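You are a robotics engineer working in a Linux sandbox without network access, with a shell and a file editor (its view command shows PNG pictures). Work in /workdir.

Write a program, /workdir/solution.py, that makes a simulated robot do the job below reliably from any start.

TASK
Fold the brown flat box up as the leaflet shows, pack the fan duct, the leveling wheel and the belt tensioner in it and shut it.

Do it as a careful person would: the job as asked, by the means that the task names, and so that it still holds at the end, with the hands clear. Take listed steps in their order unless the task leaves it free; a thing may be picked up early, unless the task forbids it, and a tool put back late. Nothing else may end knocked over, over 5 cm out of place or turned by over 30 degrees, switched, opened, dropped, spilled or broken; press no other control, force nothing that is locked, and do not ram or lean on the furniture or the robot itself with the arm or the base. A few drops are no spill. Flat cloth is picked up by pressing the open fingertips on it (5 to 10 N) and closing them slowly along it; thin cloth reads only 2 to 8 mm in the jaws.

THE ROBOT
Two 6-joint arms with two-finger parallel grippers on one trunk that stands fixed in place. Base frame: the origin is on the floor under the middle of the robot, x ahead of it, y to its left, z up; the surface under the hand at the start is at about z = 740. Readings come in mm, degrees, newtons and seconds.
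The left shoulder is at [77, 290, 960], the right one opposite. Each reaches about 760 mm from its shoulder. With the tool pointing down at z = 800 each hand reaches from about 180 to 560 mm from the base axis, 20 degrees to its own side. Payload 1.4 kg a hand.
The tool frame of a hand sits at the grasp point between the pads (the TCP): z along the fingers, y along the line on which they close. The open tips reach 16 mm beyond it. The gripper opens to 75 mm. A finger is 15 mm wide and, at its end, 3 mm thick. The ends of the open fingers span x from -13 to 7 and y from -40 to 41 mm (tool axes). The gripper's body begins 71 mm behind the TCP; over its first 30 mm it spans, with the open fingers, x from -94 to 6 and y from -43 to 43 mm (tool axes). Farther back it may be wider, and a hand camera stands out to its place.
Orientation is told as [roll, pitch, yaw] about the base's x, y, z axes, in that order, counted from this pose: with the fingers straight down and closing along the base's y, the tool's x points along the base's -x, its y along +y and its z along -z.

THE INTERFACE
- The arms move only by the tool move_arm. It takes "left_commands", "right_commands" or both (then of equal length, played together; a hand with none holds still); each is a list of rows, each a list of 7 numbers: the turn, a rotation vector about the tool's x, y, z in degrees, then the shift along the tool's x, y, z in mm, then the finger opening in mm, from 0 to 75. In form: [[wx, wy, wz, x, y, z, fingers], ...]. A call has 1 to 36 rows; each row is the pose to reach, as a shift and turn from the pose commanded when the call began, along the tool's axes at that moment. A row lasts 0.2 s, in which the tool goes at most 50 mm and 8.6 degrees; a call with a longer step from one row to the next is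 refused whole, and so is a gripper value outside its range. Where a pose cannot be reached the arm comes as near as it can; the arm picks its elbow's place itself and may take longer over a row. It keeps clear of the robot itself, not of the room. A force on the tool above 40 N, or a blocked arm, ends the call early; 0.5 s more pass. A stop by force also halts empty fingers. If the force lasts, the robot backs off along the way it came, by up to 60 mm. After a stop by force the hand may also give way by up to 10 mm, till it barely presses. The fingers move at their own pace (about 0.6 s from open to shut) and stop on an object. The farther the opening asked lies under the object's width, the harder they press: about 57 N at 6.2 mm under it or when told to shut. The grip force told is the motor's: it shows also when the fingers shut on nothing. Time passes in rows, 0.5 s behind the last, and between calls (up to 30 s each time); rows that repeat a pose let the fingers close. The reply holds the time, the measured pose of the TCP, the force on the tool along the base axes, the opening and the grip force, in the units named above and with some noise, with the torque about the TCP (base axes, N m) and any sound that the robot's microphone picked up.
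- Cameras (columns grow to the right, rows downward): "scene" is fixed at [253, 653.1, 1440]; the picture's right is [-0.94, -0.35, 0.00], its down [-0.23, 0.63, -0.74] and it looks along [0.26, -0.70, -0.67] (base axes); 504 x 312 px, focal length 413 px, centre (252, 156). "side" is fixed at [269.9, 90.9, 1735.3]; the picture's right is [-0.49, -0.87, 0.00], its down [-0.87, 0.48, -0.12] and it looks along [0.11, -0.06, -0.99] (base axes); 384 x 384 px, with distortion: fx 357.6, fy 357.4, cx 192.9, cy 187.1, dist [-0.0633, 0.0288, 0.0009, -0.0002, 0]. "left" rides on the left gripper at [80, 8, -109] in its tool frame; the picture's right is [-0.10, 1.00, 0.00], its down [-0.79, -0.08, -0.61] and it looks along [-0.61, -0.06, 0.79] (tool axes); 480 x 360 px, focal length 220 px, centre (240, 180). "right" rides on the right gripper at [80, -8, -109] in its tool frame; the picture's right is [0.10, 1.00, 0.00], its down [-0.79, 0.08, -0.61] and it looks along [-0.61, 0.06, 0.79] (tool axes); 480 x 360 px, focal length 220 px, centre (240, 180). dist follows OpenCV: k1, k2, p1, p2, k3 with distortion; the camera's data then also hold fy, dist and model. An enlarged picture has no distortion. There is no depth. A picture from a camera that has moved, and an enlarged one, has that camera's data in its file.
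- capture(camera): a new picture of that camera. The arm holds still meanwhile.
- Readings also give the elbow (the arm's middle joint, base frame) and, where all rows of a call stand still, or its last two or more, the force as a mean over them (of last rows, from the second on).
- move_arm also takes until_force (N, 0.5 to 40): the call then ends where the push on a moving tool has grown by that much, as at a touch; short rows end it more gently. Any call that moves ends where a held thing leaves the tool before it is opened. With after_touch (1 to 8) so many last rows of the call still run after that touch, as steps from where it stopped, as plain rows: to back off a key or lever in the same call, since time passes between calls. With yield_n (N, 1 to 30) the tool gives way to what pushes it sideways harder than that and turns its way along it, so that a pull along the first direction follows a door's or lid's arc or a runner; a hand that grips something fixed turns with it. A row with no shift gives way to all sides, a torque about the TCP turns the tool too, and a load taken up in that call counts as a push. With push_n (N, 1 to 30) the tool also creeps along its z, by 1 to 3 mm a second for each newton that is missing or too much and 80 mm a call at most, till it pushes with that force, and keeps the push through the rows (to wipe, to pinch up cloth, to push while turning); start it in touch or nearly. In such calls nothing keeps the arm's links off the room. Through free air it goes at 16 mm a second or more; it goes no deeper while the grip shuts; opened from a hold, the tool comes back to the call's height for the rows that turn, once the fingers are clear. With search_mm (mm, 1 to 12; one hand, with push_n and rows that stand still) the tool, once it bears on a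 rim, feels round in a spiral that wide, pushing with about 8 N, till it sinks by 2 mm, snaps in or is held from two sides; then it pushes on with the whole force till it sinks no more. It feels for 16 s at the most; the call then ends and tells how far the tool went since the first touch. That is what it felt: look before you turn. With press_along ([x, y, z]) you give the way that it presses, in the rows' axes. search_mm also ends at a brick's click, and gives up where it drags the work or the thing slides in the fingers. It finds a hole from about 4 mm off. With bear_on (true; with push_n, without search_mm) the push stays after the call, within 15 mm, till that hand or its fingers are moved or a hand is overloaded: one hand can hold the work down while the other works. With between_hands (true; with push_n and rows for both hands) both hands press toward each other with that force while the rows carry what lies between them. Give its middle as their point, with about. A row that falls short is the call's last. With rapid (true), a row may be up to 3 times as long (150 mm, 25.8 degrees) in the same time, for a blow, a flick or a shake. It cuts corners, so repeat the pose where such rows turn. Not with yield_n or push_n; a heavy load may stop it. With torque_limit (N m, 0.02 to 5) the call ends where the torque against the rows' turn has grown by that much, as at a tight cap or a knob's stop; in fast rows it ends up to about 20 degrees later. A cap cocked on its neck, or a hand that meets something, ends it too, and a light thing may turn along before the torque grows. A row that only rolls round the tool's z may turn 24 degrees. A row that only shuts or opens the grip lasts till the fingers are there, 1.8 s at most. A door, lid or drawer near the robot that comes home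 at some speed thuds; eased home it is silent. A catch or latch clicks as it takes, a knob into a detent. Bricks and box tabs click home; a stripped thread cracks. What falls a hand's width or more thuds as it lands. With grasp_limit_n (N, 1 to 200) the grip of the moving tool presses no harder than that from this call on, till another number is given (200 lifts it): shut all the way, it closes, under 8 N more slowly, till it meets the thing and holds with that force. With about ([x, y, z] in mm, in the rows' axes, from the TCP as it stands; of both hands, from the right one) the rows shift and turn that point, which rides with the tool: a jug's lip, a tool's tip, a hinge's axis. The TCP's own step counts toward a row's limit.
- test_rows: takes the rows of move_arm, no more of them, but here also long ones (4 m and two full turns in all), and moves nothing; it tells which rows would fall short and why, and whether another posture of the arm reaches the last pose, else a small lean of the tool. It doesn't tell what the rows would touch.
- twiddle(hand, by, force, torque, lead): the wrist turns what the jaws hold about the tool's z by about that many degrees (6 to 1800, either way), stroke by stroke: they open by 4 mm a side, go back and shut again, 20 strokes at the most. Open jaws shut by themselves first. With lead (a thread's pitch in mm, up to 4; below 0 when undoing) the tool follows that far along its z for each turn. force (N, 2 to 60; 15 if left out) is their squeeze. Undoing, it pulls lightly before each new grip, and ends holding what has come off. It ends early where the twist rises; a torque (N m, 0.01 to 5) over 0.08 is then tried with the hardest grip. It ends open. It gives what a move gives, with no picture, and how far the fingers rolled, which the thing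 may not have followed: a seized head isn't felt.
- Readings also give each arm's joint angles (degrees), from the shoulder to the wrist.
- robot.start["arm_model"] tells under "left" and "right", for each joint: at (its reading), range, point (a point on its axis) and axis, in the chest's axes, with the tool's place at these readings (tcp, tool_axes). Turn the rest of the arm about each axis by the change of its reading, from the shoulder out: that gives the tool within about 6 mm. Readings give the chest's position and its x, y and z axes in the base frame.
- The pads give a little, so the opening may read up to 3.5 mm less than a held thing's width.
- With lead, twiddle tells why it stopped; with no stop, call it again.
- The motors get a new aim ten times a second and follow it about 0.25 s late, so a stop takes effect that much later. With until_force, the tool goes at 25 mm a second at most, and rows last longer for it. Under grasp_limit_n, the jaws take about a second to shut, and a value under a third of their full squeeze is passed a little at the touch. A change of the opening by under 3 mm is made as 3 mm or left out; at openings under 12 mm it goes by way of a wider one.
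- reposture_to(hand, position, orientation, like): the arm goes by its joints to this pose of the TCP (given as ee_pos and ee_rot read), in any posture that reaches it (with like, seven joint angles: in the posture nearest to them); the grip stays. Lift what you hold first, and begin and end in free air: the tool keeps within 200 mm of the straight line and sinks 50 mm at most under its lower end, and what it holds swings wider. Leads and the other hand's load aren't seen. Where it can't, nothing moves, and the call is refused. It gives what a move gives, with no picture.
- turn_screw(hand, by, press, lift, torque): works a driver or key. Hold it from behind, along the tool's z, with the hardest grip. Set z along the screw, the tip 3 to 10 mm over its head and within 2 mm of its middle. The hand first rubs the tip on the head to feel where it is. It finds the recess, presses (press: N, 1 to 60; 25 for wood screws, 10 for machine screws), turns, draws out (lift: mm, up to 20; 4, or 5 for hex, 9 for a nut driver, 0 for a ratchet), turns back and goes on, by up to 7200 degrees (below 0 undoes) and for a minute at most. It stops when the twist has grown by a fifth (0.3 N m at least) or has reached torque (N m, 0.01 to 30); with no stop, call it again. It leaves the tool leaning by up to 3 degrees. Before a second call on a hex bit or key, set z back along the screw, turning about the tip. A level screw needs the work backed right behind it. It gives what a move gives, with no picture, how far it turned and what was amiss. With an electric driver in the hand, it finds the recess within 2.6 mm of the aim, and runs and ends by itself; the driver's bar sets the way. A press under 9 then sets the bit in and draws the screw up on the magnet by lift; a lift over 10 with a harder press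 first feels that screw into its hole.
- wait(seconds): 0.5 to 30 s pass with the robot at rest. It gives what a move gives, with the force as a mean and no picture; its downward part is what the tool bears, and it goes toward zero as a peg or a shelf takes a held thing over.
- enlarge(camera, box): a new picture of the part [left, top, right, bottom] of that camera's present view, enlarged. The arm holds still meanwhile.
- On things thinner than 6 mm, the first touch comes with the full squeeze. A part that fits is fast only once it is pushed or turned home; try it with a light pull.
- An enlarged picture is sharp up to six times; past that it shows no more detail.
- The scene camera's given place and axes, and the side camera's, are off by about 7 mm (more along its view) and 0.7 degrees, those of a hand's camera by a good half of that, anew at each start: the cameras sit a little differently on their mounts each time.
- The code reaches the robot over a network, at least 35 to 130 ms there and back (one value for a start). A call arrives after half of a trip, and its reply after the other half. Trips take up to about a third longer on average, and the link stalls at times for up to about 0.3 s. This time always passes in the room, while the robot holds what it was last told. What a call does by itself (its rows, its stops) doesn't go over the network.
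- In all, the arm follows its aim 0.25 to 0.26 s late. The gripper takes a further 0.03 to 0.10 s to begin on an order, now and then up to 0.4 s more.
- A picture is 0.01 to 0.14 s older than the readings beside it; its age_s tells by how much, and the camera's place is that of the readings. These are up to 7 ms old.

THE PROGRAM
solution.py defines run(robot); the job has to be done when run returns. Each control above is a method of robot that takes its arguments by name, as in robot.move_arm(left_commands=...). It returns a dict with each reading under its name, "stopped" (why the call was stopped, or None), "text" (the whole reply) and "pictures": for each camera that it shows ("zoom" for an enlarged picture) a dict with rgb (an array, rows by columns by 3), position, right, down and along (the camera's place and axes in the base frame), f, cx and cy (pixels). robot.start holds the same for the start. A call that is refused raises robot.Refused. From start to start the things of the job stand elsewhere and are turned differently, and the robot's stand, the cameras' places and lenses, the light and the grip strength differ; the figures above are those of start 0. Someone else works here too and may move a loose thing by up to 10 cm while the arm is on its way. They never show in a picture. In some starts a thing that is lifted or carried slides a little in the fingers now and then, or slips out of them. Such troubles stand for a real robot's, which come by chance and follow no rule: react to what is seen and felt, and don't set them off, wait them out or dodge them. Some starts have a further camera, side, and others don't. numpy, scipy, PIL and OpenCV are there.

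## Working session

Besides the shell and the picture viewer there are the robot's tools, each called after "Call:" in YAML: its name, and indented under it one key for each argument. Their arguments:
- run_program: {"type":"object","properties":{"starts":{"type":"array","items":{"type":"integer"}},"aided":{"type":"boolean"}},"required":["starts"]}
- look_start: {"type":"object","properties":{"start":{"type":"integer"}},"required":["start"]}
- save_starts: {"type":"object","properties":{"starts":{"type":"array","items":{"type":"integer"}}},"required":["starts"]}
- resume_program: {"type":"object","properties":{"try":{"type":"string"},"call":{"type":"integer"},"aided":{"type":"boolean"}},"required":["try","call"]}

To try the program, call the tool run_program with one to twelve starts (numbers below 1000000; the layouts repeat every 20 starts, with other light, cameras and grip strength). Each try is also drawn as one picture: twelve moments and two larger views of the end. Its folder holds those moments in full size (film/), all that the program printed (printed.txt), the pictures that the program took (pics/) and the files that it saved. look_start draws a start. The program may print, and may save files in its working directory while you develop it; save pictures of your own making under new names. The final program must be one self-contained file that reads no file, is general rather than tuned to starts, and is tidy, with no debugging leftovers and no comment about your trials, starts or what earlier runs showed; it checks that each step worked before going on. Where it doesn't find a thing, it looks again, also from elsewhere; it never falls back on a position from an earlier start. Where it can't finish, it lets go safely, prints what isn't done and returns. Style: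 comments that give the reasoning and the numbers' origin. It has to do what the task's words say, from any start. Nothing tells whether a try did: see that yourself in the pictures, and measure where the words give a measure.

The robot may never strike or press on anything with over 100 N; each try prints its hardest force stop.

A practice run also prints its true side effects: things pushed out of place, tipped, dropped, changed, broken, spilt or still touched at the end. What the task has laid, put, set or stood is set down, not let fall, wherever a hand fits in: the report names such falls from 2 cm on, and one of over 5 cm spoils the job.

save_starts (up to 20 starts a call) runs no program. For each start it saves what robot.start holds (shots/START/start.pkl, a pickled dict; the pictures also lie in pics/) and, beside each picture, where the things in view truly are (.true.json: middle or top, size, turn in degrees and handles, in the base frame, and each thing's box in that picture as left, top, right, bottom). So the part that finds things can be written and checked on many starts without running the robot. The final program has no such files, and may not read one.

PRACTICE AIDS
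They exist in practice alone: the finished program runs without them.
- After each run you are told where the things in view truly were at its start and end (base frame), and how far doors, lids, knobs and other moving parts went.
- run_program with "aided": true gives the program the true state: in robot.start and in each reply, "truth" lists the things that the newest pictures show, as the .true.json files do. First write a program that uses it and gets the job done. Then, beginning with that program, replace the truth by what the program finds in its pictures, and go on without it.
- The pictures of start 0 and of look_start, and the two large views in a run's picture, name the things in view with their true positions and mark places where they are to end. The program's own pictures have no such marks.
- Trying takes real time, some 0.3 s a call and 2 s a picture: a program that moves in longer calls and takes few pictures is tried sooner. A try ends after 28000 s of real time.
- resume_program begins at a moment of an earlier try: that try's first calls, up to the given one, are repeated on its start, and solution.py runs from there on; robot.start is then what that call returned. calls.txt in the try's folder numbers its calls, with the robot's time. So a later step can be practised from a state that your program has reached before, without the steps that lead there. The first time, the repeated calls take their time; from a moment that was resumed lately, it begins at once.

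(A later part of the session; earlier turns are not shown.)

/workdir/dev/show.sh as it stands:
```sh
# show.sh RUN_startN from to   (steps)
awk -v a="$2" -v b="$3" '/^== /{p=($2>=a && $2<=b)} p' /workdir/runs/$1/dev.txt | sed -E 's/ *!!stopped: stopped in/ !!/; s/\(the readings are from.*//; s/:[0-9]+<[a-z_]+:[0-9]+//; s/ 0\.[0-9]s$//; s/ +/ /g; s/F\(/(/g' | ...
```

Call:
run_program:
  starts: [91,38,22,36,29,52,33,55]
  aided: true

```text
start 91: the program ran to its end; ended at 649 s after 314 calls; force stops 1, the hardest at 40 N; side effects: none; picture: runs/071_start91/film.png
truly, at the start (base frame, mm): brown flat box middle [392.0, 201.0, 741.0], turned -86.0 degrees; fan duct middle [371.0, -8.0, 753.0], turned -80.0 degrees; brown flat box inside top [393.0, 201.0, 743.0], turned -86.0 degrees; leveling wheel middle [450.0, -3.0, 753.0], turned -86.0 degrees; belt tensioner middle [530.0, 3.0, 753.0], turned -94.0 degrees; brown flat box left side middle [385.0, 304.0, 741.0], turned to 0.0 degrees (shut 90.0, open 0.0); brown flat box front wall middle [303.0, 195.0, 741.0], turned to -0.0 degrees (shut 90.0, open 0.0); brown flat box left front ear middle [295.0, 298.0, 741.0], turned to -0.0 degrees (shut 90.0, open 0.0); brown flat box back wall middle [480.0, 206.0, 741.0], turned to -0.0 degrees (shut 90.0, open 0.0); brown flat box left back ear middle [472.0, 309.0, 741.0], turned to 0.0 degrees (shut 90.0, open 0.0); brown flat box wall top middle [279.0, 193.0, 741.0], turned to -0.0 degrees (shut 90.0, open 0.0); brown flat box inner wall middle [254.0, 192.0, 741.0], turned to 0.0 degrees (shut 90.0, open 0.0); brown flat box right side middle [398.0, 98.0, 741.0], turned to 0.0 degrees (shut 90.0, open 0.0); brown flat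 box right front ear middle [308.0, 92.0, 741.0], turned to -0.0 degrees (shut 90.0, open 0.0); brown flat box right back ear middle [486.0, 104.0, 741.0], turned to 0.0 degrees (shut 90.0, open 0.0); brown flat box lid middle [562.0, 212.0, 741.0], turned to -0.0 degrees (shut 90.0, open 0.0)
truly, at the end (base frame, mm): brown flat box middle [368.0, 171.0, 741.0], turned 15.0 degrees; fan duct middle [329.0, 184.0, 752.0], turned 14.0 degrees; brown flat box inside top [367.0, 172.0, 743.0], turned 15.0 degrees; leveling wheel middle [395.0, 207.0, 752.0], turned -47.0 degrees; belt tensioner middle [375.0, 151.0, 752.0], turned 16.0 degrees; brown flat box back wall middle [350.0, 236.0, 763.0], turned to 87.3 degrees (shut 90.0, open 0.0); brown flat box left back ear middle [296.0, 217.0, 763.0], turned to 89.3 degrees (shut 90.0, open 0.0); spares tray middle [450.0, -3.0, 744.0], turned -86.0 degrees; brown flat box right back ear middle [406.0, 247.0, 763.0], turned to 89.4 degrees (shut 90.0, open 0.0); brown flat box lid middle [366.0, 177.0, 781.0], turned to 95.7 degrees (shut 90.0, open 0.0); brown flat box left front ear middle [332.0, 95.0, 763.0], turned to 89.5 degrees (shut 90.0, open 0.0); brown flat box wall top middle [385.0, 109.0, 784.0], turned to 91.1 degrees (shut 90.0, open 0.0); brown flat box left lid wing middle [293.0, 155.0, 765.0], turned to 90.9 degrees (shut 90.0, open 0.0); brown flat box front wall middle [386.0, 106.0, 763.0], turned to 89.3 degrees (shut 90.0, open 0.0); brown flat box right lid wing middle [441.0, 196.0, 765.0], turned to 89.9 degrees (shut 90.0, open 0.0); brown flat box left side middle [289.0, 149.0, 763.0], turned to 89.7 degrees (shut 90.0, open 0.0)
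truly, parts that move: brown flat box left side turns from 90 (shut) to 0 (open) degrees: 0 at the start, -0.1 to 138.3 on the way, 89.7 at the end; brown flat box front wall turns from 90 (shut) to 0 (open) degrees: -0 at the start, -0.1 to 90.6 on the way, 89.3 at the end; brown flat box left front ear turns from 90 (shut) to 0 (open) degrees: -0 at the start, -8.1 to 132 on the way, 89.5 at the end; brown flat box back wall turns from 90 (shut) to 0 (open) degrees: -0 at the start, -0 to 87.8 on the way, 87.3 at the end; brown flat box left back ear turns from 90 (shut) to 0 (open) degrees: 0 at the start, -8 to 151.2 on the way, 89.3 at the end; brown flat box wall top turns from 90 (shut) to 0 (open) degrees: -0 at the start, -0 to 97.3 on the way, 91.1 at the end; brown flat box inner wall turns from 90 (shut) to 0 (open) degrees: 0 at the start, -9.1 to 109.1 on the way, 87.9 at the end; brown flat box right side turns from 90 (shut) to 0 (open) degrees: 0 at the start, 0 to 140.5 on the way, 90.9 at the end
shut the lid: stopped in row 14 (left hand): the force on the tool passed its limit at 40 N (the readings are from after the stop); the commanded pose is now the measured one
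The box is folded, packed and shut.

start 38: the program ran to its end; ended at 597 s after 302 calls; force stops 0; side effects: none; picture: runs/071_start38/film.png
truly, at the start (base frame, mm): brown flat box middle [362.0, 222.0, 741.0], turned -115.0 degrees; fan duct middle [385.0, -33.0, 753.0], turned -85.0 degrees; brown flat box inside top [364.0, 221.0, 743.0], turned -115.0 degrees; leveling wheel middle [465.0, -34.0, 753.0], turned -91.0 degrees; belt tensioner middle [545.0, -35.0, 753.0], turned -99.0 degrees; brown flat box front wall middle [282.0, 259.0, 741.0], turned to -0.0 degrees (shut 90.0, open 0.0); brown flat box wall top middle [259.0, 270.0, 741.0], turned to -0.0 degrees (shut 90.0, open 0.0); brown flat box inner wall middle [237.0, 280.0, 741.0], turned to 0.0 degrees (shut 90.0, open 0.0); brown flat box right side middle [319.0, 129.0, 741.0], turned to 0.0 degrees (shut 90.0, open 0.0); brown flat box right front ear middle [237.0, 167.0, 741.0], turned to -0.0 degrees (shut 90.0, open 0.0); brown flat box left side middle [405.0, 316.0, 741.0], turned to 0.0 degrees (shut 90.0, open 0.0); brown flat box left front ear middle [324.0, 354.0, 741.0], turned to -0.0 degrees (shut 90.0, open 0.0); brown flat box back wall middle [442.0, 185.0, 741.0], turned to -0.0 degrees (shut 90.0, open 0.0); brown flat box right back ear middle [398.0, 92.0, 741.0], turned to 0.0 degrees (shut 90.0, open 0.0); brown flat box left back ear middle [485.0, 279.0, 741.0], turned to 0.0 degrees (shut 90.0, open 0.0); folded green t-shirt middle [331.0, -528.0, 750.0], turned -1.0 degrees
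truly, at the end (base frame, mm): brown flat box middle [374.0, 142.0, 741.0], turned 17.0 degrees; fan duct middle [333.0, 152.0, 752.0], turned 17.0 degrees; brown flat box inside top [374.0, 143.0, 743.0], turned 17.0 degrees; leveling wheel middle [398.0, 178.0, 752.0], turned -47.0 degrees; belt tensioner middle [380.0, 123.0, 752.0], turned 17.0 degrees; spares tray middle [465.0, -34.0, 744.0], turned -91.0 degrees; brown flat box left front ear middle [340.0, 65.0, 763.0], turned to 89.5 degrees (shut 90.0, open 0.0); brown flat box wall top middle [392.0, 81.0, 784.0], turned to 94.3 degrees (shut 90.0, open 0.0); brown flat box back wall middle [354.0, 206.0, 763.0], turned to 87.3 degrees (shut 90.0, open 0.0); brown flat box left back ear middle [301.0, 186.0, 763.0], turned to 89.3 degrees (shut 90.0, open 0.0); brown flat box front wall middle [393.0, 78.0, 763.0], turned to 89.3 degrees (shut 90.0, open 0.0); brown flat box right back ear middle [410.0, 219.0, 762.0], turned to 89.4 degrees (shut 90.0, open 0.0); brown flat box inner wall middle [391.0, 84.0, 763.0], turned to 84.7 degrees (shut 90.0, open 0.0); brown flat box lid flap middle [390.0, 89.0, 762.0], turned to 84.1 degrees (shut 90.0, open 0.0); brown flat box lid middle [372.0, 148.0, 782.0], turned to 95.3 degrees (shut 90.0, open 0.0); brown flat box left side middle [296.0, 118.0, 763.0], turned to 89.7 degrees (shut 90.0, open 0.0)
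truly, parts that move: brown flat box front wall turns from 90 (shut) to 0 (open) degrees: -0 at the start, -0.1 to 90.6 on the way, 89.3 at the end; brown flat box wall top turns from 90 (shut) to 0 (open) degrees: -0 at the start, -0 to 96.9 on the way, 94.3 at the end; brown flat box inner wall turns from 90 (shut) to 0 (open) degrees: 0 at the start, -8.6 to 101.9 on the way, 84.7 at the end; brown flat box right side turns from 90 (shut) to 0 (open) degrees: 0 at the start, 0 to 140.1 on the way, 91.3 at the end; brown flat box right front ear turns from 90 (shut) to 0 (open) degrees: -0 at the start, -12 to 133.5 on the way, 89.6 at the end; brown flat box left side turns from 90 (shut) to 0 (open) degrees: 0 at the start, 0 to 138.1 on the way, 89.7 at the end; brown flat box left front ear turns from 90 (shut) to 0 (open) degrees: -0 at the start, -7.8 to 133.5 on the way, 89.5 at the end; brown flat box back wall turns from 90 (shut) to 0 (open) degrees: -0 at the start, -0 to 90 on the way, 87.3 at the end
start the front wall: not yet
The box is folded, packed and shut.

start 22: the program ran to its end; ended at 613 s after 310 calls; force stops 0; side effects: none; picture: runs/071_start22/film.png
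truly, at the start (base frame, mm): brown flat box middle [417.0, 220.0, 741.0], turned -79.0 degrees; fan duct middle [458.0, -69.0, 753.0], turned -61.0 degrees; brown flat box inside top [419.0, 220.0, 743.0], turned -79.0 degrees; leveling wheel middle [532.0, -38.0, 753.0], turned -67.0 degrees; belt tensioner middle [605.0, -7.0, 753.0], turned -75.0 degrees; brown flat box inner wall middle [282.0, 193.0, 741.0], turned to 0.0 degrees (shut 90.0, open 0.0); brown flat box wall top middle [306.0, 198.0, 741.0], turned to -0.0 degrees (shut 90.0, open 0.0); folded green t-shirt middle [381.0, -528.0, 750.0], turned -1.0 degrees; brown flat box front wall middle [330.0, 203.0, 741.0], turned to -0.0 degrees (shut 90.0, open 0.0); brown flat box right front ear middle [349.0, 101.0, 741.0], turned to -0.0 degrees (shut 90.0, open 0.0); brown flat box left front ear middle [308.0, 303.0, 741.0], turned to -0.0 degrees (shut 90.0, open 0.0); brown flat box right side middle [437.0, 119.0, 741.0], turned to 0.0 degrees (shut 90.0, open 0.0); brown flat box left side middle [397.0, 321.0, 741.0], turned to 0.0 degrees (shut 90.0, open 0.0); brown flat box back wall middle [504.0, 237.0, 741.0], turned to -0.0 degrees (shut 90.0, open 0.0); brown flat box right back ear middle [523.0, 136.0, 741.0], turned to 0.0 degrees (shut 90.0, open 0.0); brown flat box left back ear middle [483.0, 338.0, 741.0], turned to 0.0 degrees (shut 90.0, open 0.0)
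truly, at the end (base frame, mm): brown flat box middle [369.0, 135.0, 741.0], turned 16.0 degrees; fan duct middle [329.0, 148.0, 752.0], turned 17.0 degrees; brown flat box inside top [369.0, 136.0, 743.0], turned 16.0 degrees; leveling wheel middle [396.0, 171.0, 752.0], turned -20.0 degrees; belt tensioner middle [373.0, 118.0, 752.0], turned 14.0 degrees; brown flat box left front ear middle [335.0, 59.0, 763.0], turned to 89.5 degrees (shut 90.0, open 0.0); brown flat box wall top middle [387.0, 74.0, 784.0], turned to 91.3 degrees (shut 90.0, open 0.0); brown flat box front wall middle [388.0, 71.0, 763.0], turned to 89.3 degrees (shut 90.0, open 0.0); brown flat box back wall middle [350.0, 200.0, 763.0], turned to 87.3 degrees (shut 90.0, open 0.0); brown flat box inner wall middle [386.0, 78.0, 763.0], turned to 87.8 degrees (shut 90.0, open 0.0); brown flat box lid flap middle [385.0, 82.0, 761.0], turned to 84.0 degrees (shut 90.0, open 0.0); spares tray middle [532.0, -38.0, 744.0], turned -67.0 degrees; brown flat box right back ear middle [406.0, 212.0, 763.0], turned to 89.4 degrees (shut 90.0, open 0.0); brown flat box left back ear middle [296.0, 180.0, 763.0], turned to 89.3 degrees (shut 90.0, open 0.0); brown flat box right front ear middle [439.0, 89.0, 763.0], turned to 89.6 degrees (shut 90.0, open 0.0); brown flat box left side middle [291.0, 112.0, 763.0], turned to 89.7 degrees (shut 90.0, open 0.0)
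truly, parts that move: brown flat box inner wall turns from 90 (shut) to 0 (open) degrees: 0 at the start, -8.4 to 109.7 on the way, 87.8 at the end; brown flat box wall top turns from 90 (shut) to 0 (open) degrees: -0 at the start, -0 to 97.3 on the way, 91.3 at the end; brown flat box front wall turns from 90 (shut) to 0 (open) degrees: -0 at the start, -0.1 to 90.6 on the way, 89.3 at the end; brown flat box right front ear turns from 90 (shut) to 0 (open) degrees: -0 at the start, -13.5 to 122.8 on the way, 89.6 at the end; brown flat box left front ear turns from 90 (shut) to 0 (open) degrees: -0 at the start, -9.4 to 130.3 on the way, 89.5 at the end; brown flat box right side turns from 90 (shut) to 0 (open) degrees: 0 at the start, 0 to 140.8 on the way, 90.8 at the end; brown flat box left side turns from 90 (shut) to 0 (open) degrees: 0 at the start, 0 to 138.9 on the way, 89.7 at the end; brown flat box back wall turns from 90 (shut) to 0 (open) degrees: -0 at the start, -0 to 88.3 on the way, 87.3 at the end
The box is folded, packed and shut.

start 36: the program ran to its end; ended at 650 s after 334 calls; force stops 0; side effects: none; picture: runs/071_start36/film.png
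truly, at the start (base frame, mm): brown flat box middle [377.0, 181.0, 741.0], turned -79.0 degrees; fan duct middle [374.0, -80.0, 753.0], turned -69.0 degrees; brown flat box inside top [378.0, 181.0, 743.0], turned -79.0 degrees; leveling wheel middle [451.0, -59.0, 753.0], turned -75.0 degrees; belt tensioner middle [529.0, -39.0, 753.0], turned -83.0 degrees; brown flat box front wall middle [290.0, 163.0, 741.0], turned to -0.0 degrees (shut 90.0, open 0.0); brown flat box wall top middle [266.0, 159.0, 741.0], turned to -0.0 degrees (shut 90.0, open 0.0); brown flat box inner wall middle [241.0, 154.0, 741.0], turned to 0.0 degrees (shut 90.0, open 0.0); brown flat box right front ear middle [308.0, 62.0, 741.0], turned to -0.0 degrees (shut 90.0, open 0.0); brown flat box right side middle [397.0, 79.0, 741.0], turned to 0.0 degrees (shut 90.0, open 0.0); brown flat box left front ear middle [268.0, 264.0, 741.0], turned to -0.0 degrees (shut 90.0, open 0.0); spares tray middle [451.0, -59.0, 744.0], turned -75.0 degrees; brown flat box left side middle [356.0, 282.0, 741.0], turned to 0.0 degrees (shut 90.0, open 0.0); brown flat box back wall middle [463.0, 198.0, 741.0], turned to -0.0 degrees (shut 90.0, open 0.0); brown flat box right back ear middle [483.0, 97.0, 741.0], turned to 0.0 degrees (shut 90.0, open 0.0); brown flat box left back ear middle [442.0, 299.0, 741.0], turned to 0.0 degrees (shut 90.0, open 0.0)
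truly, at the end (base frame, mm): brown flat box middle [375.0, 132.0, 741.0], turned 18.0 degrees; fan duct middle [335.0, 142.0, 752.0], turned 18.0 degrees; brown flat box inside top [375.0, 134.0, 743.0], turned 18.0 degrees; leveling wheel middle [400.0, 167.0, 752.0], turned -29.0 degrees; belt tensioner middle [380.0, 115.0, 752.0], turned 17.0 degrees; spares tray middle [449.0, -65.0, 744.0], turned -76.0 degrees; brown flat box left front ear middle [343.0, 55.0, 763.0], turned to 89.5 degrees (shut 90.0, open 0.0); brown flat box wall top middle [395.0, 72.0, 785.0], turned to 90.2 degrees (shut 90.0, open 0.0); brown flat box front wall middle [396.0, 69.0, 763.0], turned to 89.3 degrees (shut 90.0, open 0.0); brown flat box back wall middle [354.0, 197.0, 763.0], turned to 87.3 degrees (shut 90.0, open 0.0); brown flat box inner wall middle [394.0, 76.0, 763.0], turned to 88.8 degrees (shut 90.0, open 0.0); brown flat box right back ear middle [410.0, 210.0, 762.0], turned to 89.4 degrees (shut 90.0, open 0.0); brown flat box lid flap middle [392.0, 80.0, 761.0], turned to 84.1 degrees (shut 90.0, open 0.0); brown flat box left back ear middle [301.0, 175.0, 763.0], turned to 89.3 degrees (shut 90.0, open 0.0); brown flat box left side middle [298.0, 107.0, 763.0], turned to 89.7 degrees (shut 90.0, open 0.0); brown flat box left lid wing middle [301.0, 114.0, 765.0], turned to 92.9 degrees (shut 90.0, open 0.0)
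truly, parts that move: brown flat box front wall turns from 90 (shut) to 0 (open) degrees: -0 at the start, -0.1 to 90.9 on the way, 89.3 at the end; brown flat box wall top turns from 90 (shut) to 0 (open) degrees: -0 at the start, -1.4 to 96.9 on the way, 90.2 at the end; brown flat box inner wall turns from 90 (shut) to 0 (open) degrees: 0 at the start, -8.1 to 109.9 on the way, 88.8 at the end; brown flat box right front ear turns from 90 (shut) to 0 (open) degrees: -0 at the start, -10.3 to 128.2 on the way, 89.6 at the end; brown flat box right side turns from 90 (shut) to 0 (open) degrees: 0 at the start, 0 to 139.3 on the way, 91 at the end; brown flat box left front ear turns from 90 (shut) to 0 (open) degrees: -0 at the start, -11.8 to 128.7 on the way, 89.5 at the end; brown flat box left side turns from 90 (shut) to 0 (open) degrees: 0 at the start, 0 to 140 on the way, 89.7 at the end; brown flat box back wall turns from 90 (shut) to 0 (open) degrees: -0 at the start, -0 to 88.8 on the way, 87.3 at the end
start the right side: not yet
fold the left wing in: not yet
pack the fan duct: the fan duct is not in the fingers
The box is folded, packed and shut.

start 29: the program ran to its end; ended at 658 s after 334 calls; force stops 1, the hardest at 40 N; side effects: none; picture: runs/071_start29/film.png
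truly, at the start (base frame, mm): brown flat box middle [392.0, 67.0, 741.0], turned -76.0 degrees; fan duct middle [386.0, -228.0, 753.0], turned -60.0 degrees; brown flat box inside top [394.0, 67.0, 743.0], turned -76.0 degrees; leveling wheel middle [459.0, -196.0, 753.0], turned -66.0 degrees; belt tensioner middle [532.0, -163.0, 753.0], turned -74.0 degrees; brown flat box inner wall middle [258.0, 35.0, 741.0], turned to 0.0 degrees (shut 90.0, open 0.0); brown flat box wall top middle [282.0, 40.0, 741.0], turned to -0.0 degrees (shut 90.0, open 0.0); brown flat box front wall middle [306.0, 46.0, 741.0], turned to -0.0 degrees (shut 90.0, open 0.0); spares tray middle [459.0, -196.0, 744.0], turned -66.0 degrees; brown flat box left front ear middle [280.0, 146.0, 741.0], turned to -0.0 degrees (shut 90.0, open 0.0); brown flat box right front ear middle [328.0, -54.0, 741.0], turned to -0.0 degrees (shut 90.0, open 0.0); brown flat box left side middle [368.0, 167.0, 741.0], turned to 0.0 degrees (shut 90.0, open 0.0); brown flat box right side middle [416.0, -33.0, 741.0], turned to 0.0 degrees (shut 90.0, open 0.0); brown flat box back wall middle [478.0, 88.0, 741.0], turned to -0.0 degrees (shut 90.0, open 0.0); brown flat box left back ear middle [453.0, 187.0, 741.0], turned to 0.0 degrees (shut 90.0, open 0.0); brown flat box right back ear middle [501.0, -13.0, 741.0], turned to 0.0 degrees (shut 90.0, open 0.0)
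truly, at the end (base frame, mm): brown flat box middle [370.0, 135.0, 741.0], turned 16.0 degrees; fan duct middle [328.0, 152.0, 752.0], turned 17.0 degrees; brown flat box inside top [370.0, 137.0, 743.0], turned 16.0 degrees; leveling wheel middle [397.0, 172.0, 752.0], turned -5.0 degrees; belt tensioner middle [376.0, 113.0, 752.0], turned 17.0 degrees; spares tray middle [459.0, -196.0, 744.0], turned -66.0 degrees; brown flat box left front ear middle [336.0, 59.0, 763.0], turned to 89.5 degrees (shut 90.0, open 0.0); brown flat box wall top middle [388.0, 74.0, 784.0], turned to 93.8 degrees (shut 90.0, open 0.0); brown flat box front wall middle [389.0, 71.0, 763.0], turned to 89.3 degrees (shut 90.0, open 0.0); brown flat box inner wall middle [387.0, 78.0, 763.0], turned to 85.2 degrees (shut 90.0, open 0.0); brown flat box back wall middle [352.0, 200.0, 763.0], turned to 87.3 degrees (shut 90.0, open 0.0); brown flat box lid flap middle [386.0, 82.0, 761.0], turned to 83.9 degrees (shut 90.0, open 0.0); brown flat box right back ear middle [407.0, 212.0, 762.0], turned to 89.4 degrees (shut 90.0, open 0.0); brown flat box left back ear middle [298.0, 180.0, 763.0], turned to 89.3 degrees (shut 90.0, open 0.0); brown flat box right front ear middle [440.0, 89.0, 762.0], turned to 89.6 degrees (shut 90.0, open 0.0); brown flat box left side middle [292.0, 112.0, 763.0], turned to 89.7 degrees (shut 90.0, open 0.0)
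truly, parts that move: brown flat box inner wall turns from 90 (shut) to 0 (open) degrees: 0 at the start, -9 to 104 on the way, 85.2 at the end; brown flat box wall top turns from 90 (shut) to 0 (open) degrees: -0 at the start, -0 to 97.6 on the way, 93.8 at the end; brown flat box front wall turns from 90 (shut) to 0 (open) degrees: -0 at the start, -0.1 to 91.8 on the way, 89.3 at the end; brown flat box left front ear turns from 90 (shut) to 0 (open) degrees: -0 at the start, -10.9 to 132 on the way, 89.5 at the end; brown flat box right front ear turns from 90 (shut) to 0 (open) degrees: -0 at the start, -14 to 132.2 on the way, 89.6 at the end; brown flat box left side turns from 90 (shut) to 0 (open) degrees: 0 at the start, -0.1 to 139.6 on the way, 89.7 at the end; brown flat box right side turns from 90 (shut) to 0 (open) degrees: 0 at the start, 0 to 141.1 on the way, 91 at the end; brown flat box back wall turns from 90 (shut) to 0 (open) degrees: -0 at the start, -0 to 88.1 on the way, 87.3 at the end
fold the left wing in: not yet
pack the belt tensioner: the belt tensioner is not in the fingers
shut the lid: stopped in row 15 (left hand): the force on the tool passed its limit at 40 N (the readings are from after the stop); the commanded pose is now the measured one
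The box is folded, packed and shut.

start 52: the program ran to its end; ended at 591 s after 301 calls; force stops 1, the hardest at 40 N; side effects: none; picture: runs/071_start52/film.png
truly, at the start (base frame, mm): brown flat box middle [404.0, 107.0, 741.0], turned -117.0 degrees; fan duct middle [384.0, -174.0, 753.0], turned -92.0 degrees; brown flat box inside top [406.0, 106.0, 743.0], turned -117.0 degrees; leveling wheel middle [463.0, -185.0, 753.0], turned -98.0 degrees; belt tensioner middle [542.0, -197.0, 753.0], turned -106.0 degrees; brown flat box front wall middle [326.0, 147.0, 741.0], turned to -0.0 degrees (shut 90.0, open 0.0); brown flat box wall top middle [304.0, 158.0, 741.0], turned to -0.0 degrees (shut 90.0, open 0.0); brown flat box right front ear middle [277.0, 56.0, 741.0], turned to -0.0 degrees (shut 90.0, open 0.0); brown flat box inner wall middle [282.0, 170.0, 741.0], turned to 0.0 degrees (shut 90.0, open 0.0); spares tray middle [463.0, -185.0, 744.0], turned -98.0 degrees; brown flat box right side middle [357.0, 15.0, 741.0], turned to 0.0 degrees (shut 90.0, open 0.0); brown flat box left front ear middle [371.0, 240.0, 741.0], turned to -0.0 degrees (shut 90.0, open 0.0); brown flat box left side middle [452.0, 199.0, 741.0], turned to 0.0 degrees (shut 90.0, open 0.0); brown flat box back wall middle [483.0, 67.0, 741.0], turned to -0.0 degrees (shut 90.0, open 0.0); brown flat box right back ear middle [436.0, -25.0, 741.0], turned to 0.0 degrees (shut 90.0, open 0.0); brown flat box left back ear middle [529.0, 158.0, 741.0], turned to 0.0 degrees (shut 90.0, open 0.0)
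truly, at the end (base frame, mm): brown flat box middle [372.0, 138.0, 741.0], turned 18.0 degrees; fan duct middle [329.0, 149.0, 752.0], turned 19.0 degrees; brown flat box inside top [371.0, 139.0, 743.0], turned 18.0 degrees; leveling wheel middle [396.0, 172.0, 752.0], turned -38.0 degrees; belt tensioner middle [375.0, 119.0, 752.0], turned 18.0 degrees; spares tray middle [464.0, -184.0, 744.0], turned -99.0 degrees; brown flat box left front ear middle [339.0, 61.0, 763.0], turned to 89.5 degrees (shut 90.0, open 0.0); brown flat box wall top middle [391.0, 77.0, 784.0], turned to 91.8 degrees (shut 90.0, open 0.0); brown flat box back wall middle [351.0, 202.0, 763.0], turned to 87.3 degrees (shut 90.0, open 0.0); brown flat box front wall middle [392.0, 74.0, 763.0], turned to 89.3 degrees (shut 90.0, open 0.0); brown flat box right back ear middle [407.0, 215.0, 762.0], turned to 89.4 degrees (shut 90.0, open 0.0); brown flat box inner wall middle [390.0, 81.0, 763.0], turned to 87.2 degrees (shut 90.0, open 0.0); brown flat box left back ear middle [298.0, 181.0, 763.0], turned to 89.3 degrees (shut 90.0, open 0.0); brown flat box lid flap middle [389.0, 85.0, 761.0], turned to 84.1 degrees (shut 90.0, open 0.0); brown flat box left side middle [294.0, 113.0, 763.0], turned to 89.7 degrees (shut 90.0, open 0.0); brown flat box left lid wing middle [298.0, 119.0, 765.0], turned to 93.6 degrees (shut 90.0, open 0.0)
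truly, parts that move: brown flat box front wall turns from 90 (shut) to 0 (open) degrees: -0 at the start, -0.1 to 93.2 on the way, 89.3 at the end; brown flat box wall top turns from 90 (shut) to 0 (open) degrees: -0 at the start, -0 to 98.3 on the way, 91.8 at the end; brown flat box right front ear turns from 90 (shut) to 0 (open) degrees: -0 at the start, -11.1 to 133.8 on the way, 89.6 at the end; brown flat box inner wall turns from 90 (shut) to 0 (open) degrees: 0 at the start, -9.4 to 110.7 on the way, 87.2 at the end; brown flat box right side turns from 90 (shut) to 0 (open) degrees: 0 at the start, 0 to 139.7 on the way, 91 at the end; brown flat box left front ear turns from 90 (shut) to 0 (open) degrees: -0 at the start, -9.4 to 131.8 on the way, 89.5 at the end; brown flat box left side turns from 90 (shut) to 0 (open) degrees: 0 at the start, 0 to 138.9 on the way, 89.7 at the end; brown flat box back wall turns from 90 (shut) to 0 (open) degrees: -0 at the start, -0 to 89.2 on the way, 87.3 at the end
start the right side: not yet
start the front wall: stopped in row 1 (right hand): the arm was blocked (hand on something outside); the commanded pose is now the measured one
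lock the front wall: stopped in row 2 (right hand): the force on the tool passed its limit at 40 N (the readings are from after the stop); the commanded pose is now the measured one
The box is folded, packed and shut.

start 33: the program ran to its end; ended at 589 s after 290 calls; force stops 0; side effects: none; picture: runs/071_start33/film.png
truly, at the start (base frame, mm): brown flat box middle [328.0, 144.0, 741.0], turned -58.0 degrees; fan duct middle [364.0, -107.0, 753.0], turned -103.0 degrees; brown flat box inside top [329.0, 145.0, 743.0], turned -58.0 degrees; leveling wheel middle [440.0, -133.0, 753.0], turned -109.0 degrees; belt tensioner middle [515.0, -159.0, 753.0], turned -117.0 degrees; brown flat box right side middle [383.0, 57.0, 741.0], turned to 0.0 degrees (shut 90.0, open 0.0); brown flat box front wall middle [253.0, 97.0, 741.0], turned to -0.0 degrees (shut 90.0, open 0.0); brown flat box right front ear middle [306.0, 9.0, 741.0], turned to -0.0 degrees (shut 90.0, open 0.0); brown flat box wall top middle [232.0, 84.0, 741.0], turned to -0.0 degrees (shut 90.0, open 0.0); brown flat box inner wall middle [211.0, 71.0, 741.0], turned to 0.0 degrees (shut 90.0, open 0.0); brown flat box back wall middle [403.0, 191.0, 741.0], turned to -0.0 degrees (shut 90.0, open 0.0); spares tray middle [440.0, -133.0, 744.0], turned -109.0 degrees; brown flat box right back ear middle [457.0, 104.0, 741.0], turned to 0.0 degrees (shut 90.0, open 0.0); brown flat box left side middle [273.0, 232.0, 741.0], turned to 0.0 degrees (shut 90.0, open 0.0); brown flat box left front ear middle [197.0, 184.0, 741.0], turned to -0.0 degrees (shut 90.0, open 0.0); brown flat box left back ear middle [347.0, 278.0, 741.0], turned to 0.0 degrees (shut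 90.0, open 0.0)
truly, at the end (base frame, mm): brown flat box middle [372.0, 136.0, 741.0], turned 19.0 degrees; fan duct middle [331.0, 147.0, 752.0], turned 18.0 degrees; brown flat box inside top [372.0, 138.0, 743.0], turned 19.0 degrees; leveling wheel middle [398.0, 173.0, 752.0], turned -54.0 degrees; belt tensioner middle [379.0, 118.0, 752.0], turned 19.0 degrees; spares tray middle [440.0, -133.0, 744.0], turned -109.0 degrees; brown flat box left front ear middle [341.0, 59.0, 763.0], turned to 89.5 degrees (shut 90.0, open 0.0); brown flat box wall top middle [392.0, 76.0, 784.0], turned to 90.7 degrees (shut 90.0, open 0.0); brown flat box back wall middle [351.0, 200.0, 763.0], turned to 87.3 degrees (shut 90.0, open 0.0); brown flat box front wall middle [394.0, 73.0, 763.0], turned to 89.3 degrees (shut 90.0, open 0.0); brown flat box right back ear middle [406.0, 215.0, 763.0], turned to 89.4 degrees (shut 90.0, open 0.0); brown flat box inner wall middle [391.0, 80.0, 763.0], turned to 88.3 degrees (shut 90.0, open 0.0); brown flat box left back ear middle [298.0, 178.0, 763.0], turned to 89.3 degrees (shut 90.0, open 0.0); brown flat box lid flap middle [390.0, 84.0, 761.0], turned to 84.0 degrees (shut 90.0, open 0.0); brown flat box left side middle [295.0, 110.0, 763.0], turned to 89.7 degrees (shut 90.0, open 0.0); brown flat box right front ear middle [444.0, 93.0, 763.0], turned to 89.6 degrees (shut 90.0, open 0.0)
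truly, parts that move: brown flat box right side turns from 90 (shut) to 0 (open) degrees: 0 at the start, 0 to 140.5 on the way, 90.6 at the end; brown flat box front wall turns from 90 (shut) to 0 (open) degrees: -0 at the start, -0.1 to 91.5 on the way, 89.3 at the end; brown flat box right front ear turns from 90 (shut) to 0 (open) degrees: -0 at the start, -12.9 to 128.7 on the way, 89.6 at the end; brown flat box wall top turns from 90 (shut) to 0 (open) degrees: -0 at the start, -0 to 97.4 on the way, 90.7 at the end; brown flat box inner wall turns from 90 (shut) to 0 (open) degrees: 0 at the start, -8.1 to 106.7 on the way, 88.3 at the end; brown flat box back wall turns from 90 (shut) to 0 (open) degrees: -0 at the start, -0 to 88.8 on the way, 87.3 at the end; brown flat box right back ear turns from 90 (shut) to 0 (open) degrees: 0 at the start, -12.9 to 149.4 on the way, 89.4 at the end; brown flat box left side turns from 90 (shut) to 0 (open) degrees: 0 at the start, -0.1 to 140 on the way, 89.7 at the end
The box is folded, packed and shut.

start 55: the program ran to its end; ended at 588 s after 291 calls; force stops 0; side effects: none; picture: runs/071_start55/film.png
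truly, at the start (base frame, mm): brown flat box middle [318.0, 114.0, 741.0], turned -86.0 degrees; fan duct middle [337.0, -98.0, 753.0], turned -105.0 degrees; brown flat box inside top [320.0, 114.0, 743.0], turned -86.0 degrees; leveling wheel middle [412.0, -127.0, 753.0], turned -111.0 degrees; belt tensioner middle [487.0, -155.0, 753.0], turned -119.0 degrees; spares tray middle [412.0, -127.0, 744.0], turned -111.0 degrees; brown flat box right side middle [325.0, 11.0, 741.0], turned to 0.0 degrees (shut 90.0, open 0.0); brown flat box front wall middle [230.0, 108.0, 741.0], turned to -0.0 degrees (shut 90.0, open 0.0); brown flat box right front ear middle [235.0, 5.0, 741.0], turned to -0.0 degrees (shut 90.0, open 0.0); brown flat box left side middle [311.0, 216.0, 741.0], turned to 0.0 degrees (shut 90.0, open 0.0); brown flat box wall top middle [205.0, 106.0, 741.0], turned to -0.0 degrees (shut 90.0, open 0.0); brown flat box back wall middle [406.0, 120.0, 741.0], turned to -0.0 degrees (shut 90.0, open 0.0); brown flat box left front ear middle [221.0, 210.0, 741.0], turned to -0.0 degrees (shut 90.0, open 0.0); brown flat box right back ear middle [413.0, 17.0, 741.0], turned to 0.0 degrees (shut 90.0, open 0.0); brown flat box inner wall middle [181.0, 104.0, 741.0], turned to 0.0 degrees (shut 90.0, open 0.0); brown flat box left back ear middle [399.0, 222.0, 741.0], turned to 0.0 degrees (shut 90.0, open 0.0)
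truly, at the end (base frame, mm): brown flat box middle [368.0, 134.0, 741.0], turned 18.0 degrees; fan duct middle [327.0, 146.0, 752.0], turned 18.0 degrees; brown flat box inside top [368.0, 136.0, 743.0], turned 18.0 degrees; leveling wheel middle [393.0, 168.0, 752.0], turned -58.0 degrees; belt tensioner middle [374.0, 116.0, 752.0], turned 19.0 degrees; spares tray middle [412.0, -127.0, 744.0], turned -111.0 degrees; brown flat box left front ear middle [336.0, 57.0, 763.0], turned to 89.5 degrees (shut 90.0, open 0.0); brown flat box wall top middle [388.0, 74.0, 784.0], turned to 91.2 degrees (shut 90.0, open 0.0); brown flat box front wall middle [389.0, 71.0, 763.0], turned to 89.3 degrees (shut 90.0, open 0.0); brown flat box back wall middle [347.0, 198.0, 763.0], turned to 87.3 degrees (shut 90.0, open 0.0); brown flat box inner wall middle [387.0, 78.0, 763.0], turned to 87.9 degrees (shut 90.0, open 0.0); brown flat box right back ear middle [402.0, 212.0, 763.0], turned to 89.4 degrees (shut 90.0, open 0.0); brown flat box lid flap middle [386.0, 82.0, 761.0], turned to 83.9 degrees (shut 90.0, open 0.0); brown flat box left back ear middle [294.0, 177.0, 763.0], turned to 89.3 degrees (shut 90.0, open 0.0); brown flat box left side middle [291.0, 109.0, 763.0], turned to 89.7 degrees (shut 90.0, open 0.0); brown flat box left lid wing middle [294.0, 115.0, 765.0], turned to 90.7 degrees (shut 90.0, open 0.0)
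truly, parts that move: brown flat box right side turns from 90 (shut) to 0 (open) degrees: 0 at the start, 0 to 140.1 on the way, 90.7 at the end; brown flat box front wall turns from 90 (shut) to 0 (open) degrees: -0 at the start, -0.1 to 91.6 on the way, 89.3 at the end; brown flat box right front ear turns from 90 (shut) to 0 (open) degrees: -0 at the start, -12.1 to 131.9 on the way, 89.6 at the end; brown flat box left side turns from 90 (shut) to 0 (open) degrees: 0 at the start, 0 to 139.5 on the way, 89.7 at the end; brown flat box wall top turns from 90 (shut) to 0 (open) degrees: -0 at the start, -0 to 97.3 on the way, 91.2 at the end; brown flat box back wall turns from 90 (shut) to 0 (open) degrees: -0 at the start, -0 to 88.3 on the way, 87.3 at the end; brown flat box left front ear turns from 90 (shut) to 0 (open) degrees: -0 at the start, -10.8 to 131.6 on the way, 89.5 at the end; brown flat box right back ear turns from 90 (shut) to 0 (open) degrees: 0 at the start, -12 to 148.2 on the way, 89.4 at the end
fold the left wing in: not yet
The box is folded, packed and shut.
```

```bash
cd /workdir; sh dev/show.sh 071_start91 18 18 | head -32; echo; sh dev/show.sh 071_start29 18 18 | head -24
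```

```text
== 18 shut the lid (call 268)
269 544 travel R(-59 1 83) g54 (-1 4 -0) 
270 LOOK r [sc 78 n 79 sh 0.91 su 1] at(371 208 108) err(1 1 0)
271 548 shut:1608 R(-60 2 46) g54 (-1 1 18) 
272 LOOK r [sc 74 n 87 sh 0.91 su 3] at(371 207 108) err(0 1 -0)
273 550 travel L(232 -50 129) g0 (-1 6 -0) 
274 LOOK l [sc 128 n 116 sh 0.95 su 1] at(371 207 108) err(1 1 -0)
275 557 shut:1625 L(-17 -51 92) g0 (3 5 3) | box(372 208 108 0) LID 63 RBE 90
276 561 shut:1627 R(-56 -0 51) g55 (-3 -0 19) | box(372 207 108 0) LF 100 LID 58
277 564 shut:1629 L(-21 -50 79) g0 (1 -1 3) !! row 14 (left hand): the force on the tool passed its limit at 40 N 
PRINT shut the lid: stopped in row 14 (left hand): the force on the tool passed its limit at 40 N 
278 566 let_go:918 L(15 -73 108) g20 (0 5 -0) | box(370 215 105 0) LF 69 LID 60
279 567 let_go:918 R(-61 -0 104) g75 (3 -4 -0) | box(368 213 104 0) LF 66 duct(328 228 752 103 0) wheel(395 248 752 41 0) tensioner(374 194 752 103 0)
280 570 travel R(-342 148 200) g75 (1 -7 1) | box(367 213 104 0) BW 78
281 574 travel L(12 37 217) g75 (-0 -2 -0) | box(360 187 92 0) LID 39 BW 50 duct(324 210 752 91 0) wheel(394 217 752 29 0) tensioner(361 167 752 91 0)
283 LOOK lr [sc 390 n 361 sh 0.96 su 25] at(362 186 92) err(-1 -2 0) WT 84/90 BW 50/50 LID 38/39 LF 63/66
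285 578 travel L(-20 -85 69) g40 (-0 -0 3) | RBE 87
286 LOOK l [sc 129 n 119 sh 1.00 su 1] at(362 186 92) err(-1 -2 -0) WT 84/90
287 581 take L(-20 -84 15) g2 (0 1 0) | box(363 190 90 0) duct(329 213 753 89 0) wheel(398 218 752 28 0) tensioner(365 169 752 91 0)
288 582 slide L(-17 -92 14) g2 (1 2 -0) | box(368 171 105 0) duct(329 184 753 104 0) wheel(395 207 752 43 0) tensioner(375 151 752 106 0)
289 584 release L(-20 -82 76) g30 (2 2 -2) | box(368 170 105 0)
290 LOOK l [sc 127 n 122 sh 0.96 su 0] at(370 169 105) err(-2 -1 0) WT 84/90
291 589 travel L(260 7 212) g75 (1 -4 2) 
292 592 travel R(-61 2 85) g54 (2 -6 -2) 
293 LOOK r [sc 107 n 109 sh 0.94 su 1] at(368 169 105) err(-1 -0 0) WT 84/90
294 596 shut:1608 R(-61 3 47) g54 (-3 0 17) | box(368 171 105 0)
295 LOOK r [sc 71 n 76 sh 0.93 su 2] at(368 169 106) err(-2 1 1) WT 84/90
296 598 travel L(123 -51 190) g0 (-0 -3 2) 
297 LOOK l [sc 118 n 119 sh 0.97 su 2] at(368 169 105) err(-2 0 0) WT 84/90
298 604 shut:1625 L(-20 -51 90) g0 (4 3 4) | LF 63 LID 68 RBE 89
299 607 shut:1627 R(-61 -0 50) g54 (-3 3 19) | LF 96 IW 88
300 611 shut:1629 L(-26 -53 66) g0 (3 1 11) | LF 101 LID 83

== 18 shut the lid (call 288)
289 552 travel R(-58 2 86) g54 (1 -1 0) 
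290 LOOK r [sc 102 n 91 sh 0.96 su 0] at(372 138 108) err(1 -2 -0) WT 84/89
291 556 shut:1608 R(-62 2 46) g54 (-0 2 16) 
292 LOOK r [sc 84 n 88 sh 0.98 su 1] at(372 137 108) err(1 -2 -0) WT 84/89
293 558 travel L(235 -51 126) g0 (0 1 2) 
294 LOOK l [sc 127 n 118 sh 0.93 su 1] at(372 138 108) err(1 -2 -0) WT 84/89
295 565 shut:1625 L(-15 -50 91) g0 (3 -4 4) | LID 63 RBE 90
296 569 shut:1627 R(-60 1 49) g54 (-2 4 17) | LF 103 IW 88 LID 60
297 572 shut:1629 L(-19 -48 79) g0 (1 -3 0) !! row 15 (left hand): the force on the tool passed its limit at 40 N 
PRINT shut the lid: stopped in row 15 (left hand): the force on the tool passed its limit at 40 N 
298 574 let_go:918 L(16 -71 111) g20 (2 9 1) | box(372 147 107 0) LF 66 LID 62 duct(329 163 752 108 0) wheel(398 184 752 87 0) tensioner(379 126 752 108 0)
299 575 let_go:918 R(-61 -0 97) g74 (1 -0 -1) | box(373 147 108 0)
300 578 travel R(-273 129 194) g74 (1 -3 2) | BW 80
301 582 travel L(11 35 218) g75 (-2 -2 1) | box(362 120 96 0) LID 40 BW 50 duct(323 145 752 96 0) wheel(395 151 752 75 0) tensioner(364 97 752 96 0)
303 LOOK lr [sc 491 n 453 sh 0.94 su 16] at(365 122 96) err(2 -4 -0) WT 84/94 IW 94/85 BW 50/50 LID 39/40 LF 63/66
305 586 travel L(-20 -84 71) g40 (-3 -4 -0) | RBE 87
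306 LOOK l [sc 122 n 116 sh 0.95 su 1] at(365 122 96) err(2 -3 -0) WT 84/94 IW 94/85
307 589 take L(-20 -85 16) g2 (-1 -1 0) | box(365 122 95 0) duct(326 147 753 95 0) wheel(398 152 752 74 0) tensioner(367 98 752 96 0)
308 591 slide L(9 -95 16) g2 (-2 -2 0) | box(371 135 106 0) duct(328 153 753 106 0) wheel(397 172 752 85 0) tensioner(377 113 752 107 0)
309 593 release L(-20 -84 75) g30 (-2 -2 -1) | box(370 135 106 0)
310 LOOK l [sc 137 n 127 sh 1.00 su 0] at(373 139 106) err(3 -4 0) WT 84/94 IW 94/85
311 597 travel L(298 -7 214) g75 (0 -3 2) 
312 601 travel R(-60 -1 86) g55 (-0 -1 1) 
```

```bash
cd /workdir; sh dev/show.sh 071_start52 8 10 | head -62
```

```text
== 8 start the front wall (call 127)
128 219 travel L(24 25 69) g0 (1 0 0) R(-144 -0 73) g50 (-1 1 0) 
130 LOOK lr [sc 264 n 256 sh 0.90 su 1] at(366 158 84) err(3 -1 -1)
131 223 start_front:1286 L(27 23 2) g0 (0 0 26) R(-143 -1 1) g50 (-1 1 5) 
132 226 start_front:1288 L(25 24 3) g0 (6 1 24) R(-126 -1 3) g51 (-17 1 2) 
133 228 steer R(-121 -1 30) g51 (-12 -0 0) | IW 12 WT 12 FW 6
134 229 steer R(-121 1 42) g50 (-0 -1 -1) !! row 1 (right hand): the arm was blocked (hand on something outside); the commanded pose is now the measured one | IW -0 WT 16
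PRINT start the front wall: stopped in row 1 (right hand): the arm was blocked (hand on something outside); the commanded pose is now the measured one
135 231 let_go:918 L(46 24 50) g20 (-1 1 -1) | box(365 157 85 0)
136 232 let_go:918 R(-112 1 95) g70 (5 -4 0) 
137 234 travel R(-331 3 186) g73 (0 -1 -1) 
138 236 travel L(-1 43 219) g75 (-0 1 -2) 
140 LOOK lr [sc 367 n 361 sh 0.91 su 3] at(366 159 84) err(2 -1 -1) FW 2/1 WT 14/16 IW -0/-0
== 9 raise the front wall (call 140)
141 239 travel L(1 25 66) g0 (-0 -0 1) R(-146 -4 85) g40 (-0 -0 1) 
143 LOOK lr [sc 243 n 228 sh 0.90 su 1] at(366 160 85) err(3 -1 -0)
144 243 front_up:1324 L(2 24 2) g0 (4 0 25) R(-121 -3 22) g40 (-5 1 0) | IW 5 WT 27
145 245 front_up:1328 R(-120 -2 27) g2 (-1 -2 0) | IW 8 WT 34 FW 13
146 249 front_up:1332 R(-101 -2 43) g2 (-12 1 4) | IW 4 WT 55 FW 31
147 251 front_up:1333 L(3 24 2) g0 (4 0 26) R(-100 -2 43) g2 (-11 0 4) 
148 256 front_up:1338 R(-60 -2 66) g2 (-1 -5 -4) | IW -9 WT 5 FW 93 RFE 100 LFE 100
149 261 front_up:1340 L(3 24 2) g0 (3 1 25) R(-60 -2 66) g2 (-4 -2 -5) 
150 265 front_up:1342 L(-0 25 5) g0 (1 -0 -0) R(-102 -2 104) g36 (-3 2 -2) | box(364 157 85 0) IW -0 WT 18 LFE 74 FW 52 RFE 76
151 267 front_up:1345 L(-1 27 64) g0 (1 1 -1) R(-126 -3 111) g39 (1 -0 -1) 
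153 LOOK lr [sc 285 n 261 sh 0.95 su 3] at(367 160 85) err(3 -2 -0) FW 50/52 WT 14/18 IW 7/-0 LS 73/72 LFE 73/74 RS 73/73 RFE 74/76
== 10 lock the front wall (call 153)
154 269 travel L(24 26 65) g0 (-0 -2 -1) R(-142 -4 84) g0 (1 0 -0) 
156 LOOK lr [sc 327 n 303 sh 0.92 su 3] at(366 160 85) err(4 -2 -0) WT 12/18 IW 9/-0
157 273 front_over L(26 24 1) g0 (3 1 24) R(-133 -4 32) g20 (-0 -0 0) 
158 275 steer R(-95 -5 76) g58 (-2 1 0) | IW 2 WT 28 FW 75 RFE 84 LFE 84
159 276 steer R(-88 -3 69) g58 (-2 1 0) | WT 30 FW 80
160 278 steer R(-66 -1 62) g58 (-2 1 2) | IW 5 WT 38 FW 92 RFE 102 LFE 102
161 280 steer R(-62 -0 48) g58 (1 -1 5) | WT 51 IW 10 RFE 106 LS 78 LFE 107 RS 78
162 282 steer R(-62 -0 41) g58 (-1 -0 7) | WT 63 IW 14 LS 82 RS 82
163 283 steer R(-57 0 23) g36 (-3 2 6) | WT 98 IW 30 RFE 91 LFE 91 LS 90 RS 90
164 285 front_over R(-52 1 19) g30 (-4 1 6) | IW 39
165 287 front_over R(-51 1 20) g30 (-4 1 3) 
166 288 front_over R(-57 1 20) g19 (2 -2 1) | WT 96 IW 62 FW 88
167 289 front_over R(-58 1 20) g17 (-2 -1 0) | WT 93 IW 67
168 291 front_over R(-59 1 20) g17 (-3 0 5) | IW 70
169 293 front_over R(-59 1 18) g18 (-3 1 10) | box(364 156 85 0) WT 91
170 295 front_over R(-59 1 17) g18 (-5 1 13) 
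171 297 front_over R(-59 1 16) g18 (-2 -0 14) 
172 300 front_over R(-59 3 24) g16 (0 -2 0) | WT 70 IW 108 LS 88 RS 88
173 301 front_over R(-62 4 23) g9 (-1 -1 -1) | IW 111
174 303 front_over R(-63 4 22) g9 (2 -2 4) 
175 305 front_over R(-63 4 21) g9 (-3 1 10) 
176 307 front_over R(-64 4 14) g10 (-1 0 12) !!heard: click, click | IW 100 WT 80
177 309 front_over R(-64 5 5) g10 (-1 -1 11) 
178 309 front_over R(-63 3 7) g20 (1 -1 1) !! row 2 (right hand): the force on the tool passed its limit at 40 N 
PRINT lock the front wall: stopped in row 2 (right hand): the force on the tool passed its limit at 40 N 
179 311 let_go:918 L(47 24 49) g20 (-2 4 -1) | box(364 157 84 0)
180 313 let_go:918 R(-71 9 53) g40 (-8 5 -1) 
181 316 travel R(-335 5 192) g75 (3 -3 2) 
182 318 travel L(-7 44 215) g75 (1 2 -3) 
184 LOOK lr [sc 469 n 430 sh 0.96 su 2] at(366 158 84) err(1 -2 0) FW 91/89 WT 85/80 IW 94/99 LS 87/89 LFE 86/90 RS 92/89 RFE 84/90
185 322 travel L(-63 -0 94) g75 (-4 -4 0) 
186 LOOK l [sc 117 n 118 sh 0.99 su 2] at(367 157 84) err(0 -3 0) RFE 84/90
187 326 seat_tabs L(-62 -1 47) g75 (-1 -1 13) 
188 327 seat_tabs L(-61 -0 46) g75 (1 -0 20) | WT 87 IW 92
189 329 seat_tabs L(-59 3 41) g75 (0 -0 29) | FW 91
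190 330 seat_tabs L(-62 -0 99) g75 (2 2 -1) | box(364 158 84 0)
```

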